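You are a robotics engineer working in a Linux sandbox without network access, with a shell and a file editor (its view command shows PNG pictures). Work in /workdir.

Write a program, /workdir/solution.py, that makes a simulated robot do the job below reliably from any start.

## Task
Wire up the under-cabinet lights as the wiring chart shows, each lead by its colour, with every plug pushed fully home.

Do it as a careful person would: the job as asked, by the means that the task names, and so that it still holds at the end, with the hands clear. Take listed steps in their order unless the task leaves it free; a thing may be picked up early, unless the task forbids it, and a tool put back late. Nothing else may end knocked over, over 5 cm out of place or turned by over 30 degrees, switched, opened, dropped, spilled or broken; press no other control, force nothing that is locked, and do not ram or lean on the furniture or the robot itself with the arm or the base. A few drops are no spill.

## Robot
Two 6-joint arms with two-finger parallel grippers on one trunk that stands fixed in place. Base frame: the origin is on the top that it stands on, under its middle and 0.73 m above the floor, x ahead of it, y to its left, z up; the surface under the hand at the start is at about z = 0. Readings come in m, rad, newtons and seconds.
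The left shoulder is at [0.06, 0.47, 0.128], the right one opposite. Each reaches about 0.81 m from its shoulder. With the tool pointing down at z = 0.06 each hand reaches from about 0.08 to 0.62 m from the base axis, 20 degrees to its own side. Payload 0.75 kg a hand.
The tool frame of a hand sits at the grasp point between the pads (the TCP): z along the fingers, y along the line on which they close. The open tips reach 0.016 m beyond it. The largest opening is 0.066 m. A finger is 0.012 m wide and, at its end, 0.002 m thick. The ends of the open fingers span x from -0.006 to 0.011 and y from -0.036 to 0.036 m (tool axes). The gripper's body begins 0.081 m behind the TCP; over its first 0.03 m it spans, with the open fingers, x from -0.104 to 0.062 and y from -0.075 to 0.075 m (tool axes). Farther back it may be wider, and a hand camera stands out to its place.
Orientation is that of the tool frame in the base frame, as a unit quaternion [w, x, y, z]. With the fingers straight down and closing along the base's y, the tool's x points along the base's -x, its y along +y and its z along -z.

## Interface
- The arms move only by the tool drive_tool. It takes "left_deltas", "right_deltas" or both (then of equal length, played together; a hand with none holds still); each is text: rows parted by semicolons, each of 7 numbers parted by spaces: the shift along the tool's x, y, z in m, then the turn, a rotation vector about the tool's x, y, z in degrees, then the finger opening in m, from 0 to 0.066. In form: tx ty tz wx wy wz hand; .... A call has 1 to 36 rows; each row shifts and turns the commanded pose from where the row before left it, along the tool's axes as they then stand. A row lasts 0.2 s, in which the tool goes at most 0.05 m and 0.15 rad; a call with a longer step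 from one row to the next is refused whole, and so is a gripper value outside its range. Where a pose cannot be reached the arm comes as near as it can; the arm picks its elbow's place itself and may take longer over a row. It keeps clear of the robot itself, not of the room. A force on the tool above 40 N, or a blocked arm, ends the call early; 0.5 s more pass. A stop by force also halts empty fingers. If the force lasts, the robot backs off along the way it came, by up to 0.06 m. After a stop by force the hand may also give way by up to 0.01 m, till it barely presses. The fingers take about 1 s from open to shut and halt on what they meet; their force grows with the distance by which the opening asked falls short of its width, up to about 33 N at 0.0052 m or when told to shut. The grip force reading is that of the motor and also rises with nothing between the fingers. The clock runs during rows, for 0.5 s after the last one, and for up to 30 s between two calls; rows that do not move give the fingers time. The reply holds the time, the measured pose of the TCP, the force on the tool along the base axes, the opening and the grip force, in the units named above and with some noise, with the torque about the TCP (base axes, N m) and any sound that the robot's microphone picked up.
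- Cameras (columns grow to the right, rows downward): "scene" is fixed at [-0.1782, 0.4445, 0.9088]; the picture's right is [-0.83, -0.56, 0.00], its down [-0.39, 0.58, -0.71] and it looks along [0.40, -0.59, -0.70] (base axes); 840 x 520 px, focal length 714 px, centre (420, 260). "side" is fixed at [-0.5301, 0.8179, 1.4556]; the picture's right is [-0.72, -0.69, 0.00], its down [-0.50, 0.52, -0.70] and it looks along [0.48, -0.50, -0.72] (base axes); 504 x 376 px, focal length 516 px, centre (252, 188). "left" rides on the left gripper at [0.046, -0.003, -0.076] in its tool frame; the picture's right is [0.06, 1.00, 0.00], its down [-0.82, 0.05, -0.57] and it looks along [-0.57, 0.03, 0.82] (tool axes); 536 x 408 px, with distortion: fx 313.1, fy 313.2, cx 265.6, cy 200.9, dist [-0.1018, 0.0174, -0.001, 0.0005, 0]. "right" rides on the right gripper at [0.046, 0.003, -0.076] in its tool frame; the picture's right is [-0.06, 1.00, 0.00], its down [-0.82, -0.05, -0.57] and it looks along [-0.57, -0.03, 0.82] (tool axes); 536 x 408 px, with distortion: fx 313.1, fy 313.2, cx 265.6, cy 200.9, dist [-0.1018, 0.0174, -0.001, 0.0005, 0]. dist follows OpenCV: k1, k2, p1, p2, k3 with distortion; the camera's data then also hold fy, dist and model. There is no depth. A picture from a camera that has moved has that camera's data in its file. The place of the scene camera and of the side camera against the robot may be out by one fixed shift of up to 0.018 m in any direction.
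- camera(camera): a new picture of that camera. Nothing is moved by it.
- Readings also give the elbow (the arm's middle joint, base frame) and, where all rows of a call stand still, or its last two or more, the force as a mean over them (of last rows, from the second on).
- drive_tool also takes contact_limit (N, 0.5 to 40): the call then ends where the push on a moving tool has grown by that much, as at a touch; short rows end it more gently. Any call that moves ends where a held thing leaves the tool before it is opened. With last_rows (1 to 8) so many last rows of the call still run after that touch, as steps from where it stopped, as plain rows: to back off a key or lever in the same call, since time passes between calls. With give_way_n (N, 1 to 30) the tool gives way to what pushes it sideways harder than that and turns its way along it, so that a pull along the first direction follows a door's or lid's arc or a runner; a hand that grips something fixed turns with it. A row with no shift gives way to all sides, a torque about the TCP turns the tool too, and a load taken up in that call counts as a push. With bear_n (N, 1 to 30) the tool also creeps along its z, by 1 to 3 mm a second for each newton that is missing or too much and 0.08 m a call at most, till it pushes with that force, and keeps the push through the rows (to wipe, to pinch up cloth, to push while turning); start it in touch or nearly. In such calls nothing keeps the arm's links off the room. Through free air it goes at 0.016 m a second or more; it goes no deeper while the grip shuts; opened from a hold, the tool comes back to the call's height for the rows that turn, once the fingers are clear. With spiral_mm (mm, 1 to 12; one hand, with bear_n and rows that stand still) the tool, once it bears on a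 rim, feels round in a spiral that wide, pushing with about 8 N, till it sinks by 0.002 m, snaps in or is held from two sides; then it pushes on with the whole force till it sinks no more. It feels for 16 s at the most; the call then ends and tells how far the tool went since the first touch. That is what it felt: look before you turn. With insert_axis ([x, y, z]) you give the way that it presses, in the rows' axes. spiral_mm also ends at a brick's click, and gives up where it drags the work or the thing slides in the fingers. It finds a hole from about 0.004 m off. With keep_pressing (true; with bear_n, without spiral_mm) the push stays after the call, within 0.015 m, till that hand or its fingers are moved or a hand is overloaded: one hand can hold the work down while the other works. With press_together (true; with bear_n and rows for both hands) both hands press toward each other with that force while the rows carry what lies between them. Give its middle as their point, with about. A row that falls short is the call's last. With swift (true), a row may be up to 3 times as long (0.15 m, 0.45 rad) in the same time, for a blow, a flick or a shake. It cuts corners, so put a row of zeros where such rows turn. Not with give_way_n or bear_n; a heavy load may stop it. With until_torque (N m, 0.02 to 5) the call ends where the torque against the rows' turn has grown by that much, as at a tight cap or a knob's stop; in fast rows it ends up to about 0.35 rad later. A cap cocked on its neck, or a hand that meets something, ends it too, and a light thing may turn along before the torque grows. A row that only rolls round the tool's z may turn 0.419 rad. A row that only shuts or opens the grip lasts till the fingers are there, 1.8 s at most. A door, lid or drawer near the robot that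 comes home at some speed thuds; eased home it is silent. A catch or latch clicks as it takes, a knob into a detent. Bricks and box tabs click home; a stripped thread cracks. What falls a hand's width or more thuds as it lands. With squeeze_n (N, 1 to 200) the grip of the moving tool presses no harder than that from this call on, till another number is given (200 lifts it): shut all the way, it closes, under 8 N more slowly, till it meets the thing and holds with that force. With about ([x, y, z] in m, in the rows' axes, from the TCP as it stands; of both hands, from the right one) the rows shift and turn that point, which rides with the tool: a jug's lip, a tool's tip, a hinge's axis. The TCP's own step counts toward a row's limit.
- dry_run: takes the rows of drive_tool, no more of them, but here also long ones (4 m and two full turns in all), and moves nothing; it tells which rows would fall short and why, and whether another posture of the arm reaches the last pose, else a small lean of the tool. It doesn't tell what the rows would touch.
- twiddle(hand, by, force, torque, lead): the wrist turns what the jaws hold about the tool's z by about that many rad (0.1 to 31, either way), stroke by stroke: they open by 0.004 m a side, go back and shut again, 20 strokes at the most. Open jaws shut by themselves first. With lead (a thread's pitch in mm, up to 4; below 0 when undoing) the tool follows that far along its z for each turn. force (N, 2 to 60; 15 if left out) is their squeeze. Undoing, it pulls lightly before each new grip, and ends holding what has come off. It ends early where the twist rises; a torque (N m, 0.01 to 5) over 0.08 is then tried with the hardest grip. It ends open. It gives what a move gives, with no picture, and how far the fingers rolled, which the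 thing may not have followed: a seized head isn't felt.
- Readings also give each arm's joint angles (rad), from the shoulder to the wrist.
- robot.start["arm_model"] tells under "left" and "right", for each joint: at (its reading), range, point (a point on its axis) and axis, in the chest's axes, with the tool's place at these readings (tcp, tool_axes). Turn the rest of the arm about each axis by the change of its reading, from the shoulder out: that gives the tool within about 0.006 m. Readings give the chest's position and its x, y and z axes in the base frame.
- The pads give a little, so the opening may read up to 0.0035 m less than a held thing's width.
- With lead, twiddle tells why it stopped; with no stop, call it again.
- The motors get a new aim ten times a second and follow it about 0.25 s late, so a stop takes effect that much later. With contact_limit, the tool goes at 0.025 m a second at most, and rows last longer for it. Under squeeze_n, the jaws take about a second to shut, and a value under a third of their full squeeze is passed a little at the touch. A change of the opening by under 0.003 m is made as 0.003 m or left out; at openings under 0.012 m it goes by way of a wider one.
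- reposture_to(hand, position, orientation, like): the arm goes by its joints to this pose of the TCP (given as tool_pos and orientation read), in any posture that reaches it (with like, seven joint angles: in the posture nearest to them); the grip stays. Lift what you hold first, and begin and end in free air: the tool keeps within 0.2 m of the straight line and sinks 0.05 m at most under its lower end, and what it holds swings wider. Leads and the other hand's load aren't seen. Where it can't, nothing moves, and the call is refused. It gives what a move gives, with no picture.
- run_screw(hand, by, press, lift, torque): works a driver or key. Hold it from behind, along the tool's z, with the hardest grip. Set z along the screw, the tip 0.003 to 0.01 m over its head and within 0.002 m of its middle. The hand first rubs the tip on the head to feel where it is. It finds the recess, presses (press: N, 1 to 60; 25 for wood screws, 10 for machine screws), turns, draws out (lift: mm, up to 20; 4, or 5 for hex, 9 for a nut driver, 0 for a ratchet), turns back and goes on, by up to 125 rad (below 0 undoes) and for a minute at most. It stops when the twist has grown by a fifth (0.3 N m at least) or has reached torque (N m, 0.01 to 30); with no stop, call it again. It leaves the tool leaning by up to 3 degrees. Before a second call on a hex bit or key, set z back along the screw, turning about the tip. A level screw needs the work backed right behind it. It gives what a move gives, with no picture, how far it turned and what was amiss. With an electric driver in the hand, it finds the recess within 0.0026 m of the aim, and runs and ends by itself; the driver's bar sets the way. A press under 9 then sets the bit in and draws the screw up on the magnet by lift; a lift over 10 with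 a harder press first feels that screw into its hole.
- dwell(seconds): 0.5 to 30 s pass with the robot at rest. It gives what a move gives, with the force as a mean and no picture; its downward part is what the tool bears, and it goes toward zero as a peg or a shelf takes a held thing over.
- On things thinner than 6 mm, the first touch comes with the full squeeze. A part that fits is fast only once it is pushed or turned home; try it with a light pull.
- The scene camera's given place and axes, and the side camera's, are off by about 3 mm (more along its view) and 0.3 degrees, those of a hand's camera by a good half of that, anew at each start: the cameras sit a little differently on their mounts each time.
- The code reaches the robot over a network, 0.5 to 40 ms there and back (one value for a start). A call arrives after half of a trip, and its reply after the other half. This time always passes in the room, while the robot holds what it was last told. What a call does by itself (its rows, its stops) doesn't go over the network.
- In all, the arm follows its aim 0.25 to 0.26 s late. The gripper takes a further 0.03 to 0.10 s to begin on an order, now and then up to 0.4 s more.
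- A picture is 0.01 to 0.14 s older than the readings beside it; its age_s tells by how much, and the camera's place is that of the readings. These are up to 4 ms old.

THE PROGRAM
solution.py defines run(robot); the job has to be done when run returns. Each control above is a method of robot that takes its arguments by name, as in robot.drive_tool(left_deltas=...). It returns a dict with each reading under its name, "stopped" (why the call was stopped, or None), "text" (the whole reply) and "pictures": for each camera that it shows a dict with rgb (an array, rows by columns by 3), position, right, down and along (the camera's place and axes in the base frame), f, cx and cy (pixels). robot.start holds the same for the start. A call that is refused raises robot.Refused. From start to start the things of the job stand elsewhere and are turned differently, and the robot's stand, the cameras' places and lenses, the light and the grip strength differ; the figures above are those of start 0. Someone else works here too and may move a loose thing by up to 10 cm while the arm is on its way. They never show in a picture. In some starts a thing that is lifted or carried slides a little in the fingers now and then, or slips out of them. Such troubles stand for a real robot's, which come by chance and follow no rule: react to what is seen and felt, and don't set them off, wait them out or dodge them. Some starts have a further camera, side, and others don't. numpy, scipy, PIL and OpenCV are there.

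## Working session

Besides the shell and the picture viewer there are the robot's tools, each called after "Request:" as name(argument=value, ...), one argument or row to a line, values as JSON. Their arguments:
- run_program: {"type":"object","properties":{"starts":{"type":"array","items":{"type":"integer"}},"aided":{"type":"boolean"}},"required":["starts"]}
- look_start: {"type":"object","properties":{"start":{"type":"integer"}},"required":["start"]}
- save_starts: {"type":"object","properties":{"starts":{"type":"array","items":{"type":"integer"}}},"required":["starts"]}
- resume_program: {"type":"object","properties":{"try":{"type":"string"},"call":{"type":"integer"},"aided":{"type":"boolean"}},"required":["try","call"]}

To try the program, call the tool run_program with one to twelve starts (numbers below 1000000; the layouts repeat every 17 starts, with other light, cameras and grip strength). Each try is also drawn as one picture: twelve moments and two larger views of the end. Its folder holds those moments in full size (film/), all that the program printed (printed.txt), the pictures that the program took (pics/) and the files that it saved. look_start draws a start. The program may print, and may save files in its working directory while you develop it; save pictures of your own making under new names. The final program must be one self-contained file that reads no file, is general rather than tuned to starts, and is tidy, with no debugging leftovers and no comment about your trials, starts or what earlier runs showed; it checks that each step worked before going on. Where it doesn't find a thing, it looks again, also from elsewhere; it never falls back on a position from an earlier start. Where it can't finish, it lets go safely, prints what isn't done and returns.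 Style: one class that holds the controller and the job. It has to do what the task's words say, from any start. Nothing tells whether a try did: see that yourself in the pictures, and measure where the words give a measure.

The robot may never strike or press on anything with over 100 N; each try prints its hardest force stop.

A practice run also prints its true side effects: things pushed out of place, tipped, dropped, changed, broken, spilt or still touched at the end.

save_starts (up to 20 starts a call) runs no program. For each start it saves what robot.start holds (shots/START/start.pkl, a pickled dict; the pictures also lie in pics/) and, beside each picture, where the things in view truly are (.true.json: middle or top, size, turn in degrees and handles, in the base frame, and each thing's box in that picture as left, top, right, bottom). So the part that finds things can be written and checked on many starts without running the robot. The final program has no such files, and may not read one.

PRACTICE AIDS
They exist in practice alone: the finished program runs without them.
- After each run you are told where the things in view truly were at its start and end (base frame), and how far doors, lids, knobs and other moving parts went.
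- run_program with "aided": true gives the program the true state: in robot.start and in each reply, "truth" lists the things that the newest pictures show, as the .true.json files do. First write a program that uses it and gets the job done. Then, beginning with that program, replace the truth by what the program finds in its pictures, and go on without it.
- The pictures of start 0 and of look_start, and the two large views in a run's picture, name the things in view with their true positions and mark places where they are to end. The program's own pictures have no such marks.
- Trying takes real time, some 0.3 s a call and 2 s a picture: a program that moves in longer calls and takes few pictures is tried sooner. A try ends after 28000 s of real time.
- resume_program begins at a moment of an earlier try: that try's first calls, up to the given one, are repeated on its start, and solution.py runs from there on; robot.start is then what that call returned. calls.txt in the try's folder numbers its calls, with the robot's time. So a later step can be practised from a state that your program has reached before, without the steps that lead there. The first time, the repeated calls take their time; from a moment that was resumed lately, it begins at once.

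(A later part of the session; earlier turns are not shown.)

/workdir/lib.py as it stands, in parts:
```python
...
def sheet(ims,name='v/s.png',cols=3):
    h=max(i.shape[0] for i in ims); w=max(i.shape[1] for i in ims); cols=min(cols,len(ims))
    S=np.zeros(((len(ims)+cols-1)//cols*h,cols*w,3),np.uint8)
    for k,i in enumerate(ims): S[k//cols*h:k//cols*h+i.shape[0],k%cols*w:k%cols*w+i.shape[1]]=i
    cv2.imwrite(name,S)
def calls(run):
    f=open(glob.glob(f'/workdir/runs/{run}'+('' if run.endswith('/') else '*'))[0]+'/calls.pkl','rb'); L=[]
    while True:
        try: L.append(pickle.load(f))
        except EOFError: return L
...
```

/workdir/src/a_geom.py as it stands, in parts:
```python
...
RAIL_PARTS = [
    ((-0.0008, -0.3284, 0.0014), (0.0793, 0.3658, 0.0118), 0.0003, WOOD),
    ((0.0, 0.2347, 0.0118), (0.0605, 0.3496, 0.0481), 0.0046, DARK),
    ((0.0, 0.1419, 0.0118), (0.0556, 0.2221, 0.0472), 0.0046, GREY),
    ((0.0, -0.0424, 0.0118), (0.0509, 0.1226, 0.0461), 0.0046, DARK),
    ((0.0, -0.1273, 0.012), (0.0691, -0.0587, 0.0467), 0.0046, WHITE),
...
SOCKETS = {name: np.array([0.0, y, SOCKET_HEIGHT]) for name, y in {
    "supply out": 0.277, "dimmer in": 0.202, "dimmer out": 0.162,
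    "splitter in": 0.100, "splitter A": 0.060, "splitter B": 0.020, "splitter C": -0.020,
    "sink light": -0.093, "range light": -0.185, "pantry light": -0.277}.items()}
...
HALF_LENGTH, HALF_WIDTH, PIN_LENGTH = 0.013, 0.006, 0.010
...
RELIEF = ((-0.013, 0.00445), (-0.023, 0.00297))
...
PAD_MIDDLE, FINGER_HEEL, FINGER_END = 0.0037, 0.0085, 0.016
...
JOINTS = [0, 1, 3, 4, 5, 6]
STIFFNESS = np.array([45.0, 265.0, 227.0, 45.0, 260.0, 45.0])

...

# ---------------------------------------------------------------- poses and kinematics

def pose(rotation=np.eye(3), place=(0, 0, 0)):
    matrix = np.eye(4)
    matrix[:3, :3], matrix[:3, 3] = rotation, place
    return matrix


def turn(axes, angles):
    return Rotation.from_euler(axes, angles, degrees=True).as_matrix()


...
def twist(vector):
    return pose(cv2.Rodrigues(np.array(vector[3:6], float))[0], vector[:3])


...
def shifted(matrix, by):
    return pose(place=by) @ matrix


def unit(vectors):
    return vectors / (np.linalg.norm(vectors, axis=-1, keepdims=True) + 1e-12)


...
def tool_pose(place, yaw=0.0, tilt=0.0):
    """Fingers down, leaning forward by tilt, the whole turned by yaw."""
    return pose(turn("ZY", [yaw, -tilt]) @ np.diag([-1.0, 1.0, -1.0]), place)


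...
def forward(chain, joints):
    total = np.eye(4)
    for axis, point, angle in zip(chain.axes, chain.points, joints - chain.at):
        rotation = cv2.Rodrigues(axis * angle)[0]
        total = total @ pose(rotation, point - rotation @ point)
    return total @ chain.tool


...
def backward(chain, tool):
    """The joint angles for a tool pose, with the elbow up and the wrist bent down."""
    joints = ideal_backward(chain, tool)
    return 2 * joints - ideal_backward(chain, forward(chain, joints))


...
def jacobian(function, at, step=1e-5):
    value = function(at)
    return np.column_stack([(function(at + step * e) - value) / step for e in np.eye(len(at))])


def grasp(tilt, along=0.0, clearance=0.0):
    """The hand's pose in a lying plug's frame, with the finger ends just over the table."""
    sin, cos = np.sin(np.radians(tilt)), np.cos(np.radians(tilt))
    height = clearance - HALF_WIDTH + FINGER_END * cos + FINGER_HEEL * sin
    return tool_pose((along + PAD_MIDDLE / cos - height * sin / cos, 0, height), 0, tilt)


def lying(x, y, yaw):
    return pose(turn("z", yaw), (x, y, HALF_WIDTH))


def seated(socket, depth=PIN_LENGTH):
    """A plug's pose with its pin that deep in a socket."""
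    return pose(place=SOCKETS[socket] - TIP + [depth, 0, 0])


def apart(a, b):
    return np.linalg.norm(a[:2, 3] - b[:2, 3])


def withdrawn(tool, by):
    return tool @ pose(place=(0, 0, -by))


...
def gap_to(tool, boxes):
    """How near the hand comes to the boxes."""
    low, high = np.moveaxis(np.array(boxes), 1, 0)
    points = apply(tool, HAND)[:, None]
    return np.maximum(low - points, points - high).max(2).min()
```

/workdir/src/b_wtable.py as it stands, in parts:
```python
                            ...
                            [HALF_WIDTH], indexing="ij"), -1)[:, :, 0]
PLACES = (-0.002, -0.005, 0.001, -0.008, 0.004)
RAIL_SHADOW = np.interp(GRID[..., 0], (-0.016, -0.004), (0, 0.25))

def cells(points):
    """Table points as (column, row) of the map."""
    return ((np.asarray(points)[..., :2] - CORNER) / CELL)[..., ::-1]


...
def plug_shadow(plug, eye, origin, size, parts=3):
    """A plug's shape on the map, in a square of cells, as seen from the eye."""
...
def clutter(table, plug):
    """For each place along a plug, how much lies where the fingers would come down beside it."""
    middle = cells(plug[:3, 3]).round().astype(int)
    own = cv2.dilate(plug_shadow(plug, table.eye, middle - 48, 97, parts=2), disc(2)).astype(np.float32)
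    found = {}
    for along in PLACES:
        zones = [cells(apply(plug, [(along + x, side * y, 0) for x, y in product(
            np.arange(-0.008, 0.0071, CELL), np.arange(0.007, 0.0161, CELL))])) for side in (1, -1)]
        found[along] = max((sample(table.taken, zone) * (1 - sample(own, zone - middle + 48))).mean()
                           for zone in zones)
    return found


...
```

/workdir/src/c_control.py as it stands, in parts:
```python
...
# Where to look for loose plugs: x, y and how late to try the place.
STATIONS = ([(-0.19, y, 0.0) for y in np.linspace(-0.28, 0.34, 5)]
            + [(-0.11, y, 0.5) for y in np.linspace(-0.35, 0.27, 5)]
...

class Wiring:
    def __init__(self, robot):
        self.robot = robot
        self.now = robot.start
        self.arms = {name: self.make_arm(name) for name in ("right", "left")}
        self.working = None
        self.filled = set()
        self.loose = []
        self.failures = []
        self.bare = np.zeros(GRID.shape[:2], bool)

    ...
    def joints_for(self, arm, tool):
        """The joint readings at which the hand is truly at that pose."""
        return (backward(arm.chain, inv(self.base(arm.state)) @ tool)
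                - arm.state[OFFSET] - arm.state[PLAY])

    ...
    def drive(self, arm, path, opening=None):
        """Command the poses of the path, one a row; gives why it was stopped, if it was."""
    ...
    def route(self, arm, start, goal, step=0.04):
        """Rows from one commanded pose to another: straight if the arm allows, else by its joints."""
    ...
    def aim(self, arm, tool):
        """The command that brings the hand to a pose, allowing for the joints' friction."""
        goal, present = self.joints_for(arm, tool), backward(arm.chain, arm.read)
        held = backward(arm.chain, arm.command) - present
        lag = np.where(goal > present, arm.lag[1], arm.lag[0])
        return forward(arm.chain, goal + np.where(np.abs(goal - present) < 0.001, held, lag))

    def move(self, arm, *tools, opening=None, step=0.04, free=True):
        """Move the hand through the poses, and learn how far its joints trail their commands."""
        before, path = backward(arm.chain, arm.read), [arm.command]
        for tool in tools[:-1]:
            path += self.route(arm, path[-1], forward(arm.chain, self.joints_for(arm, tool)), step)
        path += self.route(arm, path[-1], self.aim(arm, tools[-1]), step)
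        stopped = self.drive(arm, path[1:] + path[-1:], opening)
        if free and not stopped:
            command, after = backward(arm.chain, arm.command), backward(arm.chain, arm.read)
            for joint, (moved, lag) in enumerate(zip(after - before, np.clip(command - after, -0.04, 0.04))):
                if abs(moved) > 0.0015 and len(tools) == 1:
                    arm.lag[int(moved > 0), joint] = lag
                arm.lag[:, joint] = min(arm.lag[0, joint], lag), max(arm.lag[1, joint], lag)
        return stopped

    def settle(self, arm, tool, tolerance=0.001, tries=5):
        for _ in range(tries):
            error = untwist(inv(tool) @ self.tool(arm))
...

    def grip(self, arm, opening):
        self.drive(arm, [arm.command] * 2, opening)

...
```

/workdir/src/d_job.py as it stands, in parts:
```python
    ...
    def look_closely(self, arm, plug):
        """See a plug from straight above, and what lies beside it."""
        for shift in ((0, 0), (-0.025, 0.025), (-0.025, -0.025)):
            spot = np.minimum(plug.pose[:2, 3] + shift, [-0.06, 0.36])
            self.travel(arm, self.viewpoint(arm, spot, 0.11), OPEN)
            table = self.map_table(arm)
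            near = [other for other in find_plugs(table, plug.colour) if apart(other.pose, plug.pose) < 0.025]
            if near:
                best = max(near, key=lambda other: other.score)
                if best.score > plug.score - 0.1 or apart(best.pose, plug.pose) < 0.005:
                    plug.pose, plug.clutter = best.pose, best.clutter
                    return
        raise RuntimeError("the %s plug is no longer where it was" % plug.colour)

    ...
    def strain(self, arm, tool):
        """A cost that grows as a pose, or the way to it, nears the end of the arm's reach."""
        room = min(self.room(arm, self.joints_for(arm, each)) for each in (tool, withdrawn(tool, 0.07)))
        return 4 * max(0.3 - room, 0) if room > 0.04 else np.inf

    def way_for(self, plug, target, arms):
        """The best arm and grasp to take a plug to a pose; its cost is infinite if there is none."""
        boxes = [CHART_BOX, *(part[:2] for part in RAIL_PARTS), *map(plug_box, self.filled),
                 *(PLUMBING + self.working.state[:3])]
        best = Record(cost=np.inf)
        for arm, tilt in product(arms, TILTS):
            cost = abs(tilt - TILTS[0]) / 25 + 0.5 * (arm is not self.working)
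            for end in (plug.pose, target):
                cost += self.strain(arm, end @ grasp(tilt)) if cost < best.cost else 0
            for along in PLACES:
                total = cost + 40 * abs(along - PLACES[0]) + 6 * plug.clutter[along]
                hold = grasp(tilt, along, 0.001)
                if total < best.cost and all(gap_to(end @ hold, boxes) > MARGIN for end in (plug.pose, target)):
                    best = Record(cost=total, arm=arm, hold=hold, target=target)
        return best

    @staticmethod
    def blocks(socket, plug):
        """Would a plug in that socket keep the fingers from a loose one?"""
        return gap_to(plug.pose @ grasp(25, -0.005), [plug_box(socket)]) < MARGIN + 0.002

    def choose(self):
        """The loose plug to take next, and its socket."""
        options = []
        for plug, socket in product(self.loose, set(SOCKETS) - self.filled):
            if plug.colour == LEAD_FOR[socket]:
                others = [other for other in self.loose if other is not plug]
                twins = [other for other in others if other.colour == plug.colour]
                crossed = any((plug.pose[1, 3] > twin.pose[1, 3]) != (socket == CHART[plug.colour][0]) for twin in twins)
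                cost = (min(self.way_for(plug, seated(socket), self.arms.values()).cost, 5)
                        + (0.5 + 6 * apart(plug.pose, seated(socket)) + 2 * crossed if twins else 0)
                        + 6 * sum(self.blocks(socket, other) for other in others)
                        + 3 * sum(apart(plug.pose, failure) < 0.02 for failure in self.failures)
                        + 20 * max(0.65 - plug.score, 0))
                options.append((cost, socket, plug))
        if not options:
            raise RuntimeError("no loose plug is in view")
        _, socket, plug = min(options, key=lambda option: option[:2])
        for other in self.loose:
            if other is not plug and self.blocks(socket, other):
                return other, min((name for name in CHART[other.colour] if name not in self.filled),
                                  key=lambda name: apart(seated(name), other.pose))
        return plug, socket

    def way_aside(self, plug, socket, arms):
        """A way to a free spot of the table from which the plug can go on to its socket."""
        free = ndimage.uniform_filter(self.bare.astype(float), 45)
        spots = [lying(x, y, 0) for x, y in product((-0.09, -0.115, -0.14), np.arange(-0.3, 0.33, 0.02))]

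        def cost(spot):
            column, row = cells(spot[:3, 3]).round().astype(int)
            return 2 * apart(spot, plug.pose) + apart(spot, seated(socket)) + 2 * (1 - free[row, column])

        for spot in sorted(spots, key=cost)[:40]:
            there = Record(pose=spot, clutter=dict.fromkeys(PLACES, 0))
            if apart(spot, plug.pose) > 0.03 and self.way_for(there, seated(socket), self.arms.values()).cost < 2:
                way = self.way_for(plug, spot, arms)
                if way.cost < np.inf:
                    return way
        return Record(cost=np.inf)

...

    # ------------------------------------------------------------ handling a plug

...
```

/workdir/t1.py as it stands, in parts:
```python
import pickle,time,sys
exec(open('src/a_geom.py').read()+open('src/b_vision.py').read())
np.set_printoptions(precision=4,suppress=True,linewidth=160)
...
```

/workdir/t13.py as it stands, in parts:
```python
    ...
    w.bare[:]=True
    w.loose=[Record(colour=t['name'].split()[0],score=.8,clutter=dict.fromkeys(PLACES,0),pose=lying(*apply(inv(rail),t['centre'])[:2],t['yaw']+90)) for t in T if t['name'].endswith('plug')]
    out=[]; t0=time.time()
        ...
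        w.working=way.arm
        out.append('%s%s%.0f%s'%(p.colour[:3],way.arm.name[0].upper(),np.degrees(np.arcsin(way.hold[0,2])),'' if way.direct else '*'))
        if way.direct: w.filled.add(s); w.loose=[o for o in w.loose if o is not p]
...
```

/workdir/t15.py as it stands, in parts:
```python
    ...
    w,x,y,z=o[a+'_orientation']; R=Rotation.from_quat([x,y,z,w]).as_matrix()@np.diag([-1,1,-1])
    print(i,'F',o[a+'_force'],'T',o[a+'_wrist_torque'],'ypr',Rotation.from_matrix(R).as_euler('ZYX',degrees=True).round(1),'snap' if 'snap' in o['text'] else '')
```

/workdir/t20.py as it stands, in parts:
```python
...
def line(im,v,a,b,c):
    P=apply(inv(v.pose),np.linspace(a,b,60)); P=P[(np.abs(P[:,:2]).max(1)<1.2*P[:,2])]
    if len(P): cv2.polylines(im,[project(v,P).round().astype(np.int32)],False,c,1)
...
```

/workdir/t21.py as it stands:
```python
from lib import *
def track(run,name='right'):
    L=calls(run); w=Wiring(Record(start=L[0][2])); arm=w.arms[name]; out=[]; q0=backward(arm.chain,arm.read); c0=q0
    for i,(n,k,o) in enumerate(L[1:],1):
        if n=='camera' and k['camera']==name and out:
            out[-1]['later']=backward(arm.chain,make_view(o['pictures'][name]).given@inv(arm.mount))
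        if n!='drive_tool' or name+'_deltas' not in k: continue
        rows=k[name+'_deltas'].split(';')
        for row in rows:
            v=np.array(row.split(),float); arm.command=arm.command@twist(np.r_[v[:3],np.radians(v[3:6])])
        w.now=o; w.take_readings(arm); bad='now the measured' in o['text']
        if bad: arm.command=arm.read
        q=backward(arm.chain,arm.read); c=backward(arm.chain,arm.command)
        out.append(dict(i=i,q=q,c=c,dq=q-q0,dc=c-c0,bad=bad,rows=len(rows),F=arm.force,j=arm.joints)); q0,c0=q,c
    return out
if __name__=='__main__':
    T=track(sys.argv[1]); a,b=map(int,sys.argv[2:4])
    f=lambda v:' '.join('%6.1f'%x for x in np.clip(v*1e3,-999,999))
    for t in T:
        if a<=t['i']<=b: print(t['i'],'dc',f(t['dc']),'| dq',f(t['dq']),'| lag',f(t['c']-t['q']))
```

```bash
cd /workdir && cat > t22.py <<'E'
from lib import *
from t21 import track
def data(run,name='right'):
    L=calls(run); w=Wiring(Record(start=L[0][2])); arm=w.arms[name]; T=track(run,name); X=[];Y=[];I=[]
    for t in T:
        if t['bad']: continue
        o=L[t['i']][2]; q=t['q']; P=forward(arm.chain,q)
        J=jacobian(lambda a:np.r_[(forward(arm.chain,a)-P)[:3,3],Rotation.from_matrix(forward(arm.chain,a)[:3,:3]@P[:3,:3].T).as_rotvec()],q)
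        X.append(t['c']-q); Y.append(-J.T@np.r_[o[name+'_force'],o[name+'_wrist_torque']]); I.append(t['i'])
    return np.array(X),np.array(Y),np.array(I)
if __name__=='__main__':
    X,Y,I=data(sys.argv[1])
    ims=[]
    for j in range(6):
        A=np.c_[X[:,j],np.ones(len(X))]; keep=np.abs(X[:,j])<.2
        for _ in range(5):
            c=np.linalg.lstsq(A[keep],Y[keep,j],rcond=None)[0]; r=Y[:,j]-A@c; keep=np.abs(r)<3*r[keep].std()
        print(j,c,r[keep].std(),keep.sum(),len(X),'lag range',np.percentile(X[:,j],[1,99])*1e3)
        im=np.full((300,400,3),255,np.uint8); sx=np.percentile(np.abs(X[:,j]),99.5); sy=np.percentile(np.abs(Y[:,j]),99.5)
        cv2.line(im,(200,0),(200,300),(200,200,200)); cv2.line(im,(0,150),(400,150),(200,200,200))
        for x,y in zip(X[:,j],Y[:,j]): cv2.circle(im,(int(200+190*x/sx),int(150-140*y/sy)),1,(200,0,0),-1)
        cv2.putText(im,'j%d x %.0f mrad y %.2f Nm'%(j,sx*1e3,sy),(5,15),0,.45,(0,0,0)); ims.append(im)
    sheet(ims)
E
python3 t22.py 006
```

```text
0 [64.9135  0.094 ] 0.5370409384964197 548 550 lag range [-103.0897   19.7219]
1 [17.3147 -0.3826] 1.1488136505631328 514 550 lag range [-26.4316  16.8573]
2 [236.1734   0.5985] 1.9527760006601296 541 550 lag range [-53.2673  15.5473]
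3 [16.75  -0.195] 0.36032020299845036 519 550 lag range [-48.6702  25.3851]
4 [135.1835  -0.5302] 1.772801756326466 550 550 lag range [-28.7234  16.1197]
5 [-0.1202 -0.0068] 0.03308877122846233 513 550 lag range [-30.1226  39.2935]
```

View /workdir/v/s.png

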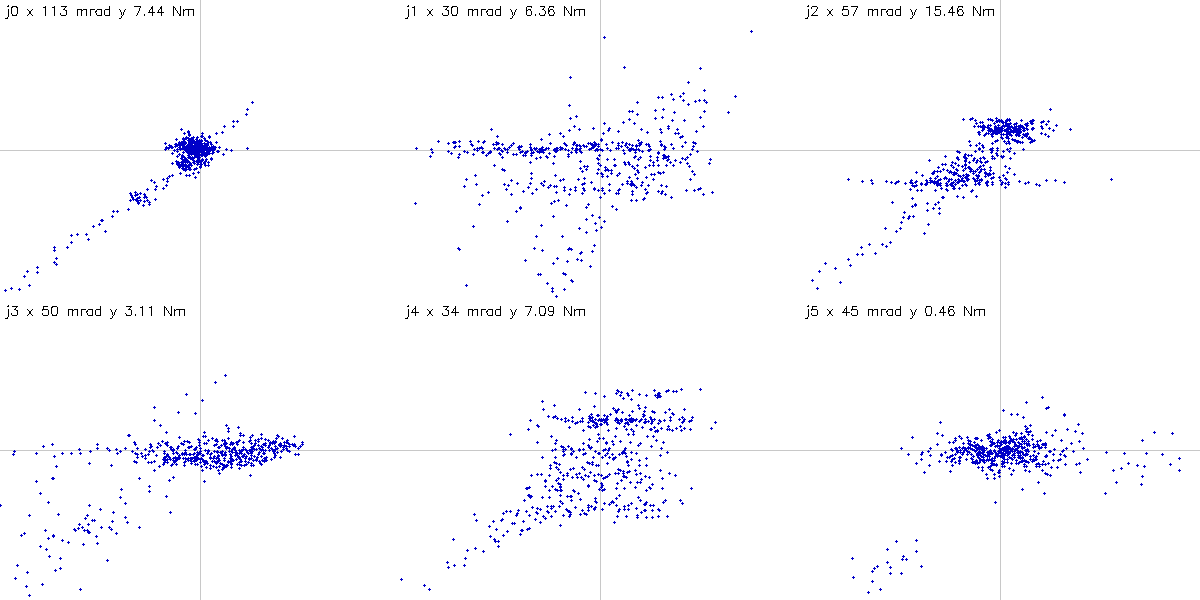

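```bash
cd /workdir && cat > t23.py <<'E'
from t22 import *
X,Y,I=data(sys.argv[1]); K=np.array([65,265,260,60,240,20.]); ims=[]
L=calls(sys.argv[1]); stops=[i for i,e in enumerate(L) if e[2].get('stopped')]
N=int(sys.argv[2])
for j in range(6):
    im=np.full((150,1300,3),255,np.uint8); cv2.line(im,(0,75),(1300,75),(200,200,200))
    for s in stops: cv2.line(im,(s*1300//N,0),(s*1300//N,150),(0,0,255))
    for i,x,y in zip(I,X[:,j],Y[:,j]):
        cv2.circle(im,(i*1300//N,int(75-x*2000)),2,(200,0,0),-1); cv2.circle(im,(i*1300//N,int(75-y/K[j]*2000)),1,(0,160,0),-1)
    cv2.putText(im,'j%d lag(blue) tau/K(green) +-37 mrad'%j,(5,15),0,.45,(0,0,0)); ims.append(im)
sheet(ims,cols=1); print(stops)
E
python3 t23.py 006 600
```

```text
[49, 297, 299, 301, 303, 305, 363, 433, 514, 578]
```

View /workdir/v/s.png

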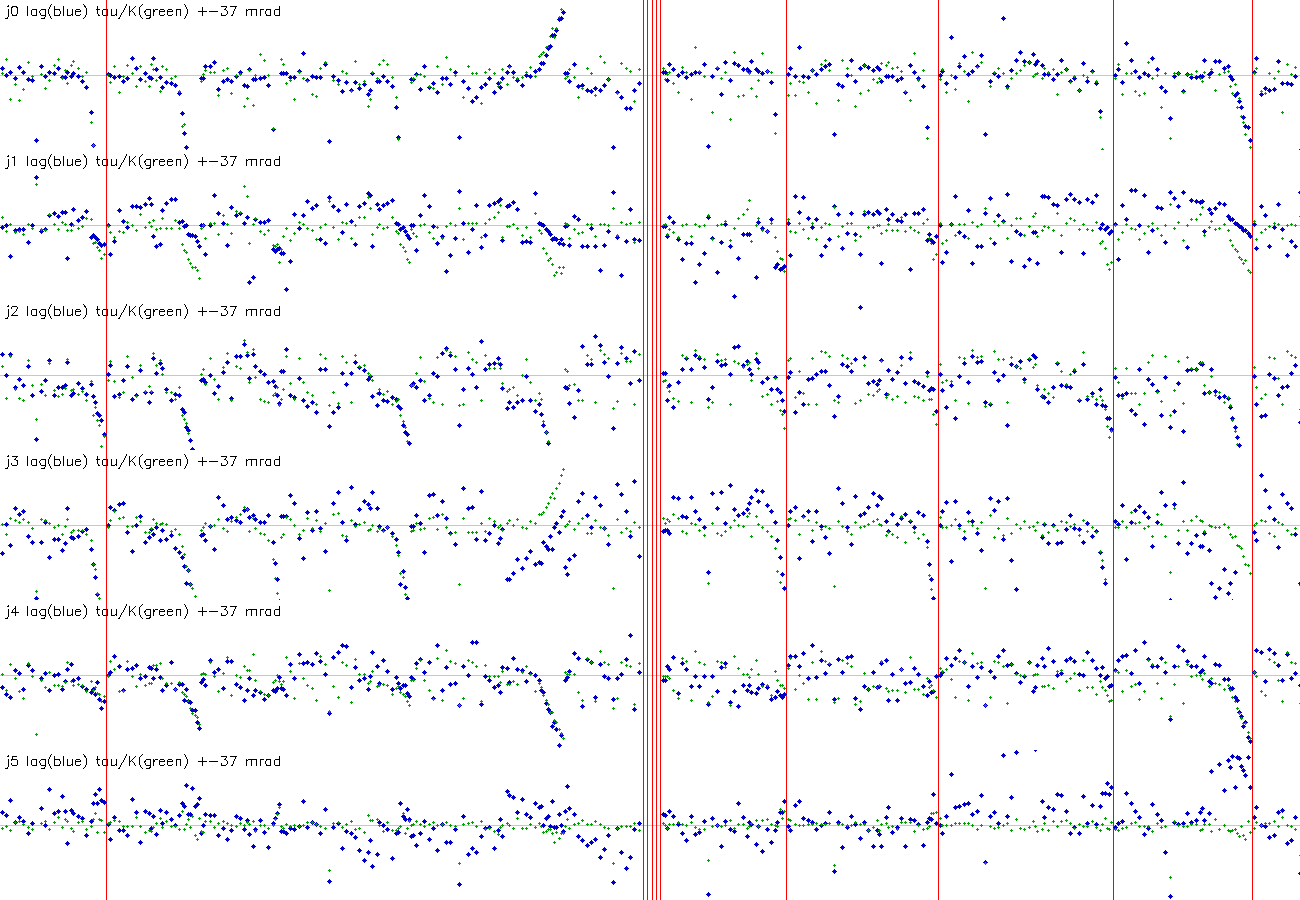

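```bash
cd /workdir && grep -E "  push |PUSHED" runs/006_start0/log.txt | sed -n '20,200p' | sed -e 's/stopped in row.*measured one/STOP/' -e 's/ gap.*//' -e 's/   push  tip//' | tr -s ' ' | cut -c1-90
```

```text
93 [10.4 0.4 0.5] cmd [2.2 -0.5 1.2] F [ 1. 1.1 -0.8]
93 PUSHED sink light True
126 [5.5 0.3 -0.8] cmd [14.7 -7.9 8.9] F [-5.4 -1.8 -3.9]
127 [7.0 0.1 -1.1] cmd [28.8 -19.3 10.9] F [-8. 2.4 -4. ]
128 [8.7 0.1 -0.8] cmd [42.5 -31.4 12.4] F [-8.8 6. -4. ]
129 [11.7 0.0 -0.4] cmd [54.6 -43.8 13.8] F [-12.8 4.4 -7.7]
130 [12.1 0.3 -0.6] cmd [0.0 2.6 7.8] F [-3.1 -5.1 -5.1]
130 PUSHED dimmer in True
183 [5.1 -0.6 0.8] cmd [7.8 -4.0 3.6] F [-9.2 -3.3 -0.3]
184 [5.3 -0.6 0.9] cmd [13.0 -9.0 5.4] F [-9.4 0.4 -0.3]
185 [5.9 -0.5 0.7] cmd [17.4 -14.0 7.3] F [-13.6 0.7 -3. ]
186 [6.3 -0.6 1.0] cmd [22.5 -18.9 9.3] F [-16.3 1. -3.4]
187 [7.2 -0.8 0.8] cmd [26.7 -24.0 11.4] F [-18.1 1.7 -4.5]
188 [8.7 -0.7 1.2] cmd [30.7 -29.4 13.1] F [-22.2 1.2 -6. ]
189 [10.2 -0.9 0.9] cmd [35.3 -34.9 15.3] F [-30.2 1.6 -6.7]
190 [10.1 -0.7 0.9] cmd [2.3 0.5 1.8] F [-3. -1. -0.7]
190 PUSHED splitter C True
249 [4.5 0.4 0.4] cmd [5.5 -2.0 4.0] F [-6.2 -0.8 -1.2]
250 [4.6 0.5 0.6] cmd [8.4 -1.3 5.9] F [-7.3 -0.9 -0.8]
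251 [4.6 0.5 0.6] cmd [11.1 -0.6 8.0] F [-11.8 -0.4 -5.7]
252 [4.5 0.5 0.6] cmd [13.7 0.2 10.3] F [-14.8 -0.4 -6.6]
253 [4.4 0.6 0.6] cmd [16.3 0.8 12.5] F [-16.2 -0.4 -8.6]
254 [4.4 0.7 0.5] cmd [18.7 1.5 14.8] F [-22.3 -0.6 -6.5]
255 [4.4 0.8 0.6] cmd [21.1 2.4 16.9] F [-21.8 -1.3 -8.3]
256 [4.5 0.7 0.7] cmd [23.7 3.1 19.1] F [-25.6 0. -11.4]
257 [4.6 0.7 1.0] cmd [26.2 4.0 21.1] F [-27.4 -0.6 -10.1]
258 [4.7 0.7 1.3] cmd [28.4 5.0 23.0] F [-32.5 -1. -6.8]
259 [5.3 0.7 2.0] cmd [30.6 5.8 24.7] F [-35.3 -1.4 -8.5]
260 [5.7 0.7 2.2] cmd [33.2 6.6 26.8] F [-38.1 -2.3 -5.2]
261 [5.6 0.3 2.2] cmd [2.2 -2.6 1.9] F [1.9 0.2 0.1]
261 PUSHED pantry light False
358 [2.8 -0.1 0.8] cmd [9.0 -3.8 11.3] F [-1. 4.3 -3.5]
359 [2.9 -0.2 1.0] cmd [18.1 -11.8 12.9] F [-7.5 0.2 -6.5]
360 [3.5 -0.3 0.8] cmd [26.5 -20.2 14.9] F [-10.4 1.2 -7.4]
361 [4.0 -0.6 0.9] cmd [35.3 -28.8 16.6] F [-14.4 2.2 -7.4]
362 [4.7 -0.8 1.3] cmd [43.6 -37.5 18.1] F [-19.2 2. -10.6]
363 push STOP tip [4.9 -0.6 1.2] cmd [0.0 0.0 0.0] F [-1.6 -4. -4.9]
363 PUSHED splitter in False
428 [4.0 -0.1 0.6] cmd [12.6 -8.6 4.6] F [-4.5 1. 2. ]
429 [4.9 -0.2 0.8] cmd [24.6 -18.7 6.1] F [-10.4 -2.4 -1.8]
430 [6.1 -0.4 0.7] cmd [36.1 -29.4 7.9] F [-11.9 1.1 -2.8]
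431 [8.9 -0.4 1.1] cmd [46.0 -40.3 9.3] F [-15.6 0.4 -6.4]
432 [10.6 -0.2 0.9] cmd [58.1 -52.6 11.4] F [-24. -2.5 -4.7]
433 push STOP tip [10.3 0.1 0.6] cmd [0.0 0.0 0.0] F [1.7 3. 2.7]
433 PUSHED dimmer out True
508 [3.6 -0.1 0.3] cmd [8.8 -6.7 3.3] F [-5.7 -0.8 -4.8]
509 [4.0 0.0 0.5] cmd [16.6 -14.2 4.8] F [-8.5 -0.2 -2.8]
510 [4.3 -0.0 0.5] cmd [24.2 -22.0 6.5] F [-11.6 0.6 -4.6]
511 [4.7 -0.3 0.5] cmd [31.5 -29.6 8.3] F [-16.2 0.2 -8.7]
512 [5.6 -0.3 0.5] cmd [38.2 -37.9 10.1] F [-21.4 0.4 -9.4]
513 [6.2 -0.2 0.8] cmd [45.4 -46.3 11.5] F [-21.5 2.9 -7. ]
514 push STOP tip [6.4 0.1 0.7] cmd [0.0 0.0 0.0] F [-2.9 -2.1 -1.4]
514 PUSHED splitter A False
567 [5.3 -0.2 -0.5] cmd [5.0 -1.2 2.3] F [-7.8 -1.3 -0.5]
568 [5.3 -0.2 -0.3] cmd [7.8 -2.3 4.2] F [-7.4 0.1 -2.7]
569 [5.7 -0.1 -0.0] cmd [10.1 -3.3 6.1] F [-12.1 0. -3.9]
570 [6.2 -0.2 0.1] cmd [12.8 -4.5 8.3] F [-15.4 -1.3 -5.1]
571 [6.9 -0.4 0.3] cmd [15.2 -5.3 10.2] F [-20.1 0.2 -4.9]
572 [7.3 -0.4 0.4] cmd [18.0 -6.4 12.3] F [-22.4 -0.9 -6.4]
573 [7.3 -0.4 0.4] cmd [20.9 -7.6 14.4] F [-25.4 0.1 -6.4]
574 [7.4 -0.2 0.4] cmd [23.6 -9.0 16.6] F [-28.4 0.5 -6.4]
575 [7.6 -0.4 0.7] cmd [26.0 -10.0 18.8] F [-28.7 1.5 -5.1]
576 [7.7 -0.4 0.8] cmd [28.6 -11.1 20.8] F [-34.7 2.2 -8. ]
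577 [8.2 -0.5 1.1] cmd [30.8 -12.5 22.9] F [-38.8 1.1 -7.9]
578 push STOP tip [8.3 -0.7 1.0] cmd [0.0 0.0 0.0] F [2.8 0. 1. ]
578 PUSHED range light False
```

```bash
cd /workdir && cp -r src src_v1 && python3 - <<'E'
import re
p='src/a_geom.py'; s=open(p).read()
a=s.index('STIFFNESS ='); b=s.index('# ---------------------------------------------------------------- poses')
s=s[:a]+'''STIFFNESS = np.array([65.0, 265.0, 260.0, 60.0, 240.0, 45.0])

# Boxes that the hand keeps clear of: the chart, the bench on the right, the plumbing parts on the left.
SURROUNDINGS = [((0.095, -0.4, 0.0), (0.3, 0.4, 0.18)), ((-0.22, -0.9, 0.0), (0.5, -0.362, 0.175)),
                ((-0.24, 0.435, 0.0), (-0.075, 1.0, 0.105)), ((-0.24, 0.44, 0.0), (0.3, 1.0, 0.06)),
                ((-0.24, 0.53, 0.0), (0.3, 1.0, 0.105))]


'''+s[b:]
a=s.index('def grasp('); b=s.index('def lying(')
s=s[:a]+'''def grasp(tilt, along=0.0, roll=0.0):
    """The hand's pose in a lying plug's frame, with the finger ends just over the table."""
    sin, cos = np.sin(np.radians(tilt)), np.cos(np.radians(tilt))
    floor = HALF_WIDTH - 0.001 * (along > RELIEF[1][0]) - 0.009 * np.sin(np.radians(abs(roll)))
    height = FINGER_END * cos + FINGER_HEEL * sin - floor
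    return pose(turn("x", roll)) @ tool_pose((along + PAD_MIDDLE / cos - height * sin / cos, 0, height), 0, tilt)


'''+s[b:]
s=s.replace('''def unit(vectors):''','''def swung(matrix, pivot, rotation):
    """A pose turned about a point by a rotation vector."""
    return twist(np.r_[pivot, rotation]) @ shifted(matrix, -pivot)


def unit(vectors):''')
open(p,'w').write(s)

p='src/b_wtable.py'; s=open(p).read()
s=s.replace('''PLACES = (-0.002, -0.005, 0.001, -0.008, 0.004)
''','''# Places along a plug for the fingers: on its body, and on its relief, cable or pin.
PLACES, ODD_PLACES = (-0.002, -0.005, 0.001, -0.008, 0.004), (-0.019, -0.03, -0.04, 0.019)
''').replace("for along in PLACES:\n        zones","for along in PLACES + ODD_PLACES:\n        zones")
s=s.replace("plug_shadow(plug, table.eye, middle - 48, 97, parts=2)","plug_shadow(plug, table.eye, middle - 64, 129, parts=2)").replace("zone - middle + 48","zone - middle + 64")
open(p,'w').write(s)

p='src/c_control.py'; s=open(p).read()
a=s.index('STATIONS ='); b=s.index('class Wiring')
s=s[:a]+'''STATIONS = ([(-0.19, y, 0.0) for y in np.linspace(-0.27, 0.33, 5)]
            + [(-0.11, y, 0.5) for y in (-0.28, -0.195, -0.045, 0.105, 0.255)]
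            + [(-0.25, y, 1.0) for y in np.linspace(-0.2, 0.27, 4)] + [(-0.17, 0.41, 2.0)])
# Grasps as (tilt, place along the plug, roll): firm ones to plug in with, rough ones only to move a plug.
FIRM_GRASPS = list(product((25, 20, 30, 15, 35, 10, 40), PLACES, [0]))
ROUGH_GRASPS = [*product((25, 10, 40, -5), ODD_PLACES, [0]), *product((25, 10, -5), PLACES[:1], (-15, 15, -28, 28))]
MARGIN = 0.003
# The farthest that a command may lie beyond the hand before the arm counts as blocked.
REACH_BEYOND = 0.057
# Turns about the pin, in rad, that keep a plug from jamming.
ROCKING = np.radians(1.8) * np.repeat([(0, 0, 0), (0, 0, 1), (0, 0, -1), (0, 1, 0), (0, -1, 0), (0, 0, 0)], 2, axis=0)


'''+s[b:]
s=s.replace("        self.filled = set()\n","        self.filled, self.home = set(), set()\n        self.pushes = dict.fromkeys(SOCKETS, 0)\n")
a=s.index('    def move(self'); b=s.index('    def grip(self')
s=s[:a]+'''    def move(self, arm, *tools, opening=None, step=0.04, free=True):
        """Move the hand through the poses, and learn how far its joints trail their commands."""
        before, path = backward(arm.chain, arm.read), [arm.command]
        for tool in tools[:-1]:
            path += self.route(arm, path[-1], forward(arm.chain, self.joints_for(arm, tool)), step)
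        path += self.route(arm, path[-1], self.aim(arm, tools[-1]), step)
        stopped = self.drive(arm, path[1:] + path[-1:], opening)
        if stopped:
            raise RuntimeError(stopped)
        command, after = backward(arm.chain, arm.command), backward(arm.chain, arm.read)
        if free and np.linalg.norm(arm.force) < 14:
            for joint, (moved, lag) in enumerate(zip(after - before, np.clip(command - after, -0.025, 0.025))):
                if abs(moved) > 0.0015 and len(tools) == 1:
                    arm.lag[int(moved > 0), joint] = lag
                arm.lag[:, joint] = min(arm.lag[0, joint], lag), max(arm.lag[1, joint], lag)

'''+s[b:]
open(p,'w').write(s)

p='src/d_job.py'; s=open(p).read()
s=s.replace("spot = np.minimum(plug.pose[:2, 3] + shift, [-0.06, 0.36])","spot = np.clip(plug.pose[:2, 3] + shift, [-0.4, -0.275], [-0.06, 0.35])")
a=s.index('    def way_for('); b=s.index('    @staticmethod\n    def blocks')
s=s[:a]+'''    def way_for(self, plug, target, arms, grasps=FIRM_GRASPS):
        """The best arm and grasp to take a plug to a pose; its cost is infinite if there is none."""
        boxes = [*SURROUNDINGS, *(part[:2] for part in RAIL_PARTS), *map(plug_box, self.filled)]
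        best = Record(cost=np.inf)
        for arm, (tilt, along, roll) in product(arms, grasps):
            cost = (abs(tilt - 25) / 25 + 40 * abs(along - PLACES[0]) + abs(roll) / 15
                    + 6 * plug.clutter[along] + 0.5 * (arm is not self.working))
            hold = grasp(tilt, along, roll)
            for end in (plug.pose, target):
                cost += self.strain(arm, end @ hold) if cost < best.cost else 0
            if cost < best.cost and all(gap_to(withdrawn(end @ hold, by), boxes) > MARGIN
                                        for end, by in product((plug.pose, target), (0, 0.03, 0.06))):
                best = Record(cost=cost, arm=arm, hold=hold, target=target, firm=grasps is FIRM_GRASPS)
        return best

'''+s[b:]
a=s.index('    def way_aside('); b=s.index('    # ------------------------------------------------------------ handling')
s=s[:a]+'''    def way_aside(self, plug, socket, arms, grasps):
        """A way to a free spot of the table from which the plug can go on to its socket."""
        free = ndimage.uniform_filter(self.bare.astype(float), 45)
        spots = [lying(x, y, 0) for x, y in product((-0.09, -0.115, -0.14), np.arange(-0.26, 0.33, 0.02))]

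        def cost(spot):
            column, row = cells(spot[:3, 3]).round().astype(int)
            return 2 * apart(spot, plug.pose) + apart(spot, seated(socket)) + 2 * (1 - free[row, column])

        for spot in sorted(spots, key=cost)[:30]:
            there = Record(pose=spot, clutter=dict.fromkeys(PLACES, 0))
            if apart(spot, plug.pose) > 0.03 and self.way_for(there, seated(socket), self.arms.values()).cost < 2:
                way = self.way_for(plug, spot, arms, grasps)
                if way.cost < np.inf:
                    return way
        return Record(cost=np.inf)

    def plan(self, plug, socket, arms):
        """A way to the socket, or else to a better spot of the table."""
        ways = [lambda: self.way_for(plug, seated(socket), arms),
                lambda: self.way_aside(plug, socket, arms, FIRM_GRASPS),
                lambda: self.way_aside(plug, socket, arms, ROUGH_GRASPS)]
        if any(self.blocks(socket, other) for other in self.loose if other is not plug):
            ways.append(ways.pop(0))
        if self.failures_at(plug) % 3 == 2:
            ways.reverse()
        for find in ways:
            way = find()
            if way.cost < np.inf:
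                way.direct = way.target[2, 3] > HALF_WIDTH
                return way
        raise RuntimeError("the %s plug cannot be reached" % plug.colour)

'''+s[b:]
s=s.replace("3 * sum(apart(plug.pose, failure) < 0.02 for failure in self.failures)","3 * self.failures_at(plug)")
s=s.replace('''    def choose(self):''','''    def failures_at(self, plug):
        return sum(apart(plug.pose, failure) < 0.02 for failure in self.failures)

    def choose(self):''')
open(p,'w').write(s)
E
sed -i 's/clutter=dict.fromkeys(PLACES,0)/clutter=dict.fromkeys(PLACES+ODD_PLACES,0)/' t13.py && sed -i "s/'' if way.direct else '\*'/'' if way.direct else '*' if way.firm else '#'/" t13.py && time python3 t13.py
```

```text
0 472,-245 0.77 0.71 bluR25 bluR20 blaR25 blaL25 yelR25 yelR20 whiR25 redR20 whiL25* whiR25 redR10# redR15 8s
1 457,-240 0.71 0.73 redR15 redR15 yelR25 yelR20 bluR25 bluR25 whiR25 blaR20 blaR25 whiL25* whiR25 3s
2 473,-235 0.74 0.71 yelR25 yelR20 bluR25 bluR25 blaR25 blaR35 whiR25 whiR25 redR15 redR10# redR15 7s
3 450,-195 0.75 0.74 blaR25 bluR20 bluR20 yelR15 yelR15 whiL25 redR15 redR25# redR15 whiL25* blaL25 whiR25 8s
4 461,-240 0.72 0.60 bluR25 bluR25 whiR25 whiR25 blaR25 blaR30 yelR20 yelR15 redR15 redR10# redR15 7s
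5 465,-240 0.69 0.70 bluR25 bluR25 yelR20 yelR20 redR15 redR15 blaR25 blaR30 whiR25 whiL20* whiR30 3s
6 465,-195 0.77 0.63 bluR25 bluR25 blaR25 blaL25 yelR25 yelR20 whiR25 whiR30 redR20 redR25 2s
7 469,-240 0.73 0.67 yelR25 yelR20 whiR25 whiR25 redR20 redR15 bluR25 bluR25 blaR25 blaR30 2s
8 469,-245 0.70 0.59 yelR25 yelR20 bluR25 bluR25 blaR25 blaR30 redR20 redR25 whiR35 whiL25* whiR25 4s
9 476,-240 0.72 0.48 blaR25 blaR30 redR20 redR25 yelR20 yelR20 bluR20 bluR20 whiR25 whiR25 1s
10 461,-245 0.76 0.65 whiR25 whiR25 yelR25 yelR20 bluR25 bluR25 blaR25 blaR30 redR20 redR10# redR15 7s
11 480,-255 0.67 0.67 blaR25 blaR30 yelR25 yelR20 bluR25 bluR25 redR20 redR25 whiR25 whiR25 1s
12 469,-240 0.76 0.68 blaR25 blaR30 bluR20 bluR20 redR15 redR25 yelR15 yelR15 whiR25 whiR30 2s
13 450,-260 0.66 0.69 yelR25 blaR25 whiR30 bluR25 redR20 bluR25* whiR25 blaR25 redR10# yelR20 bluR25 redR15 6s
14 457,-235 0.70 0.65 whiR25 whiR25 bluR25 bluR25 yelR20 yelR20 redR15 redR20 blaR25 blaL25 2s
15 484,-255 0.69 0.60 bluR25 bluR25 blaR25 blaR30 redR20 redR25 yelR15 yelR15 whiR25 whiR25 2s
16 461,-190 0.65 0.48 bluR25 bluR25 yelR25 whiR25 whiR25 blaR25 blaL35 redR15 redR15 yelR20 2s
real	1m43.882s
user	1m43.118s
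sys	0m2.198s
```

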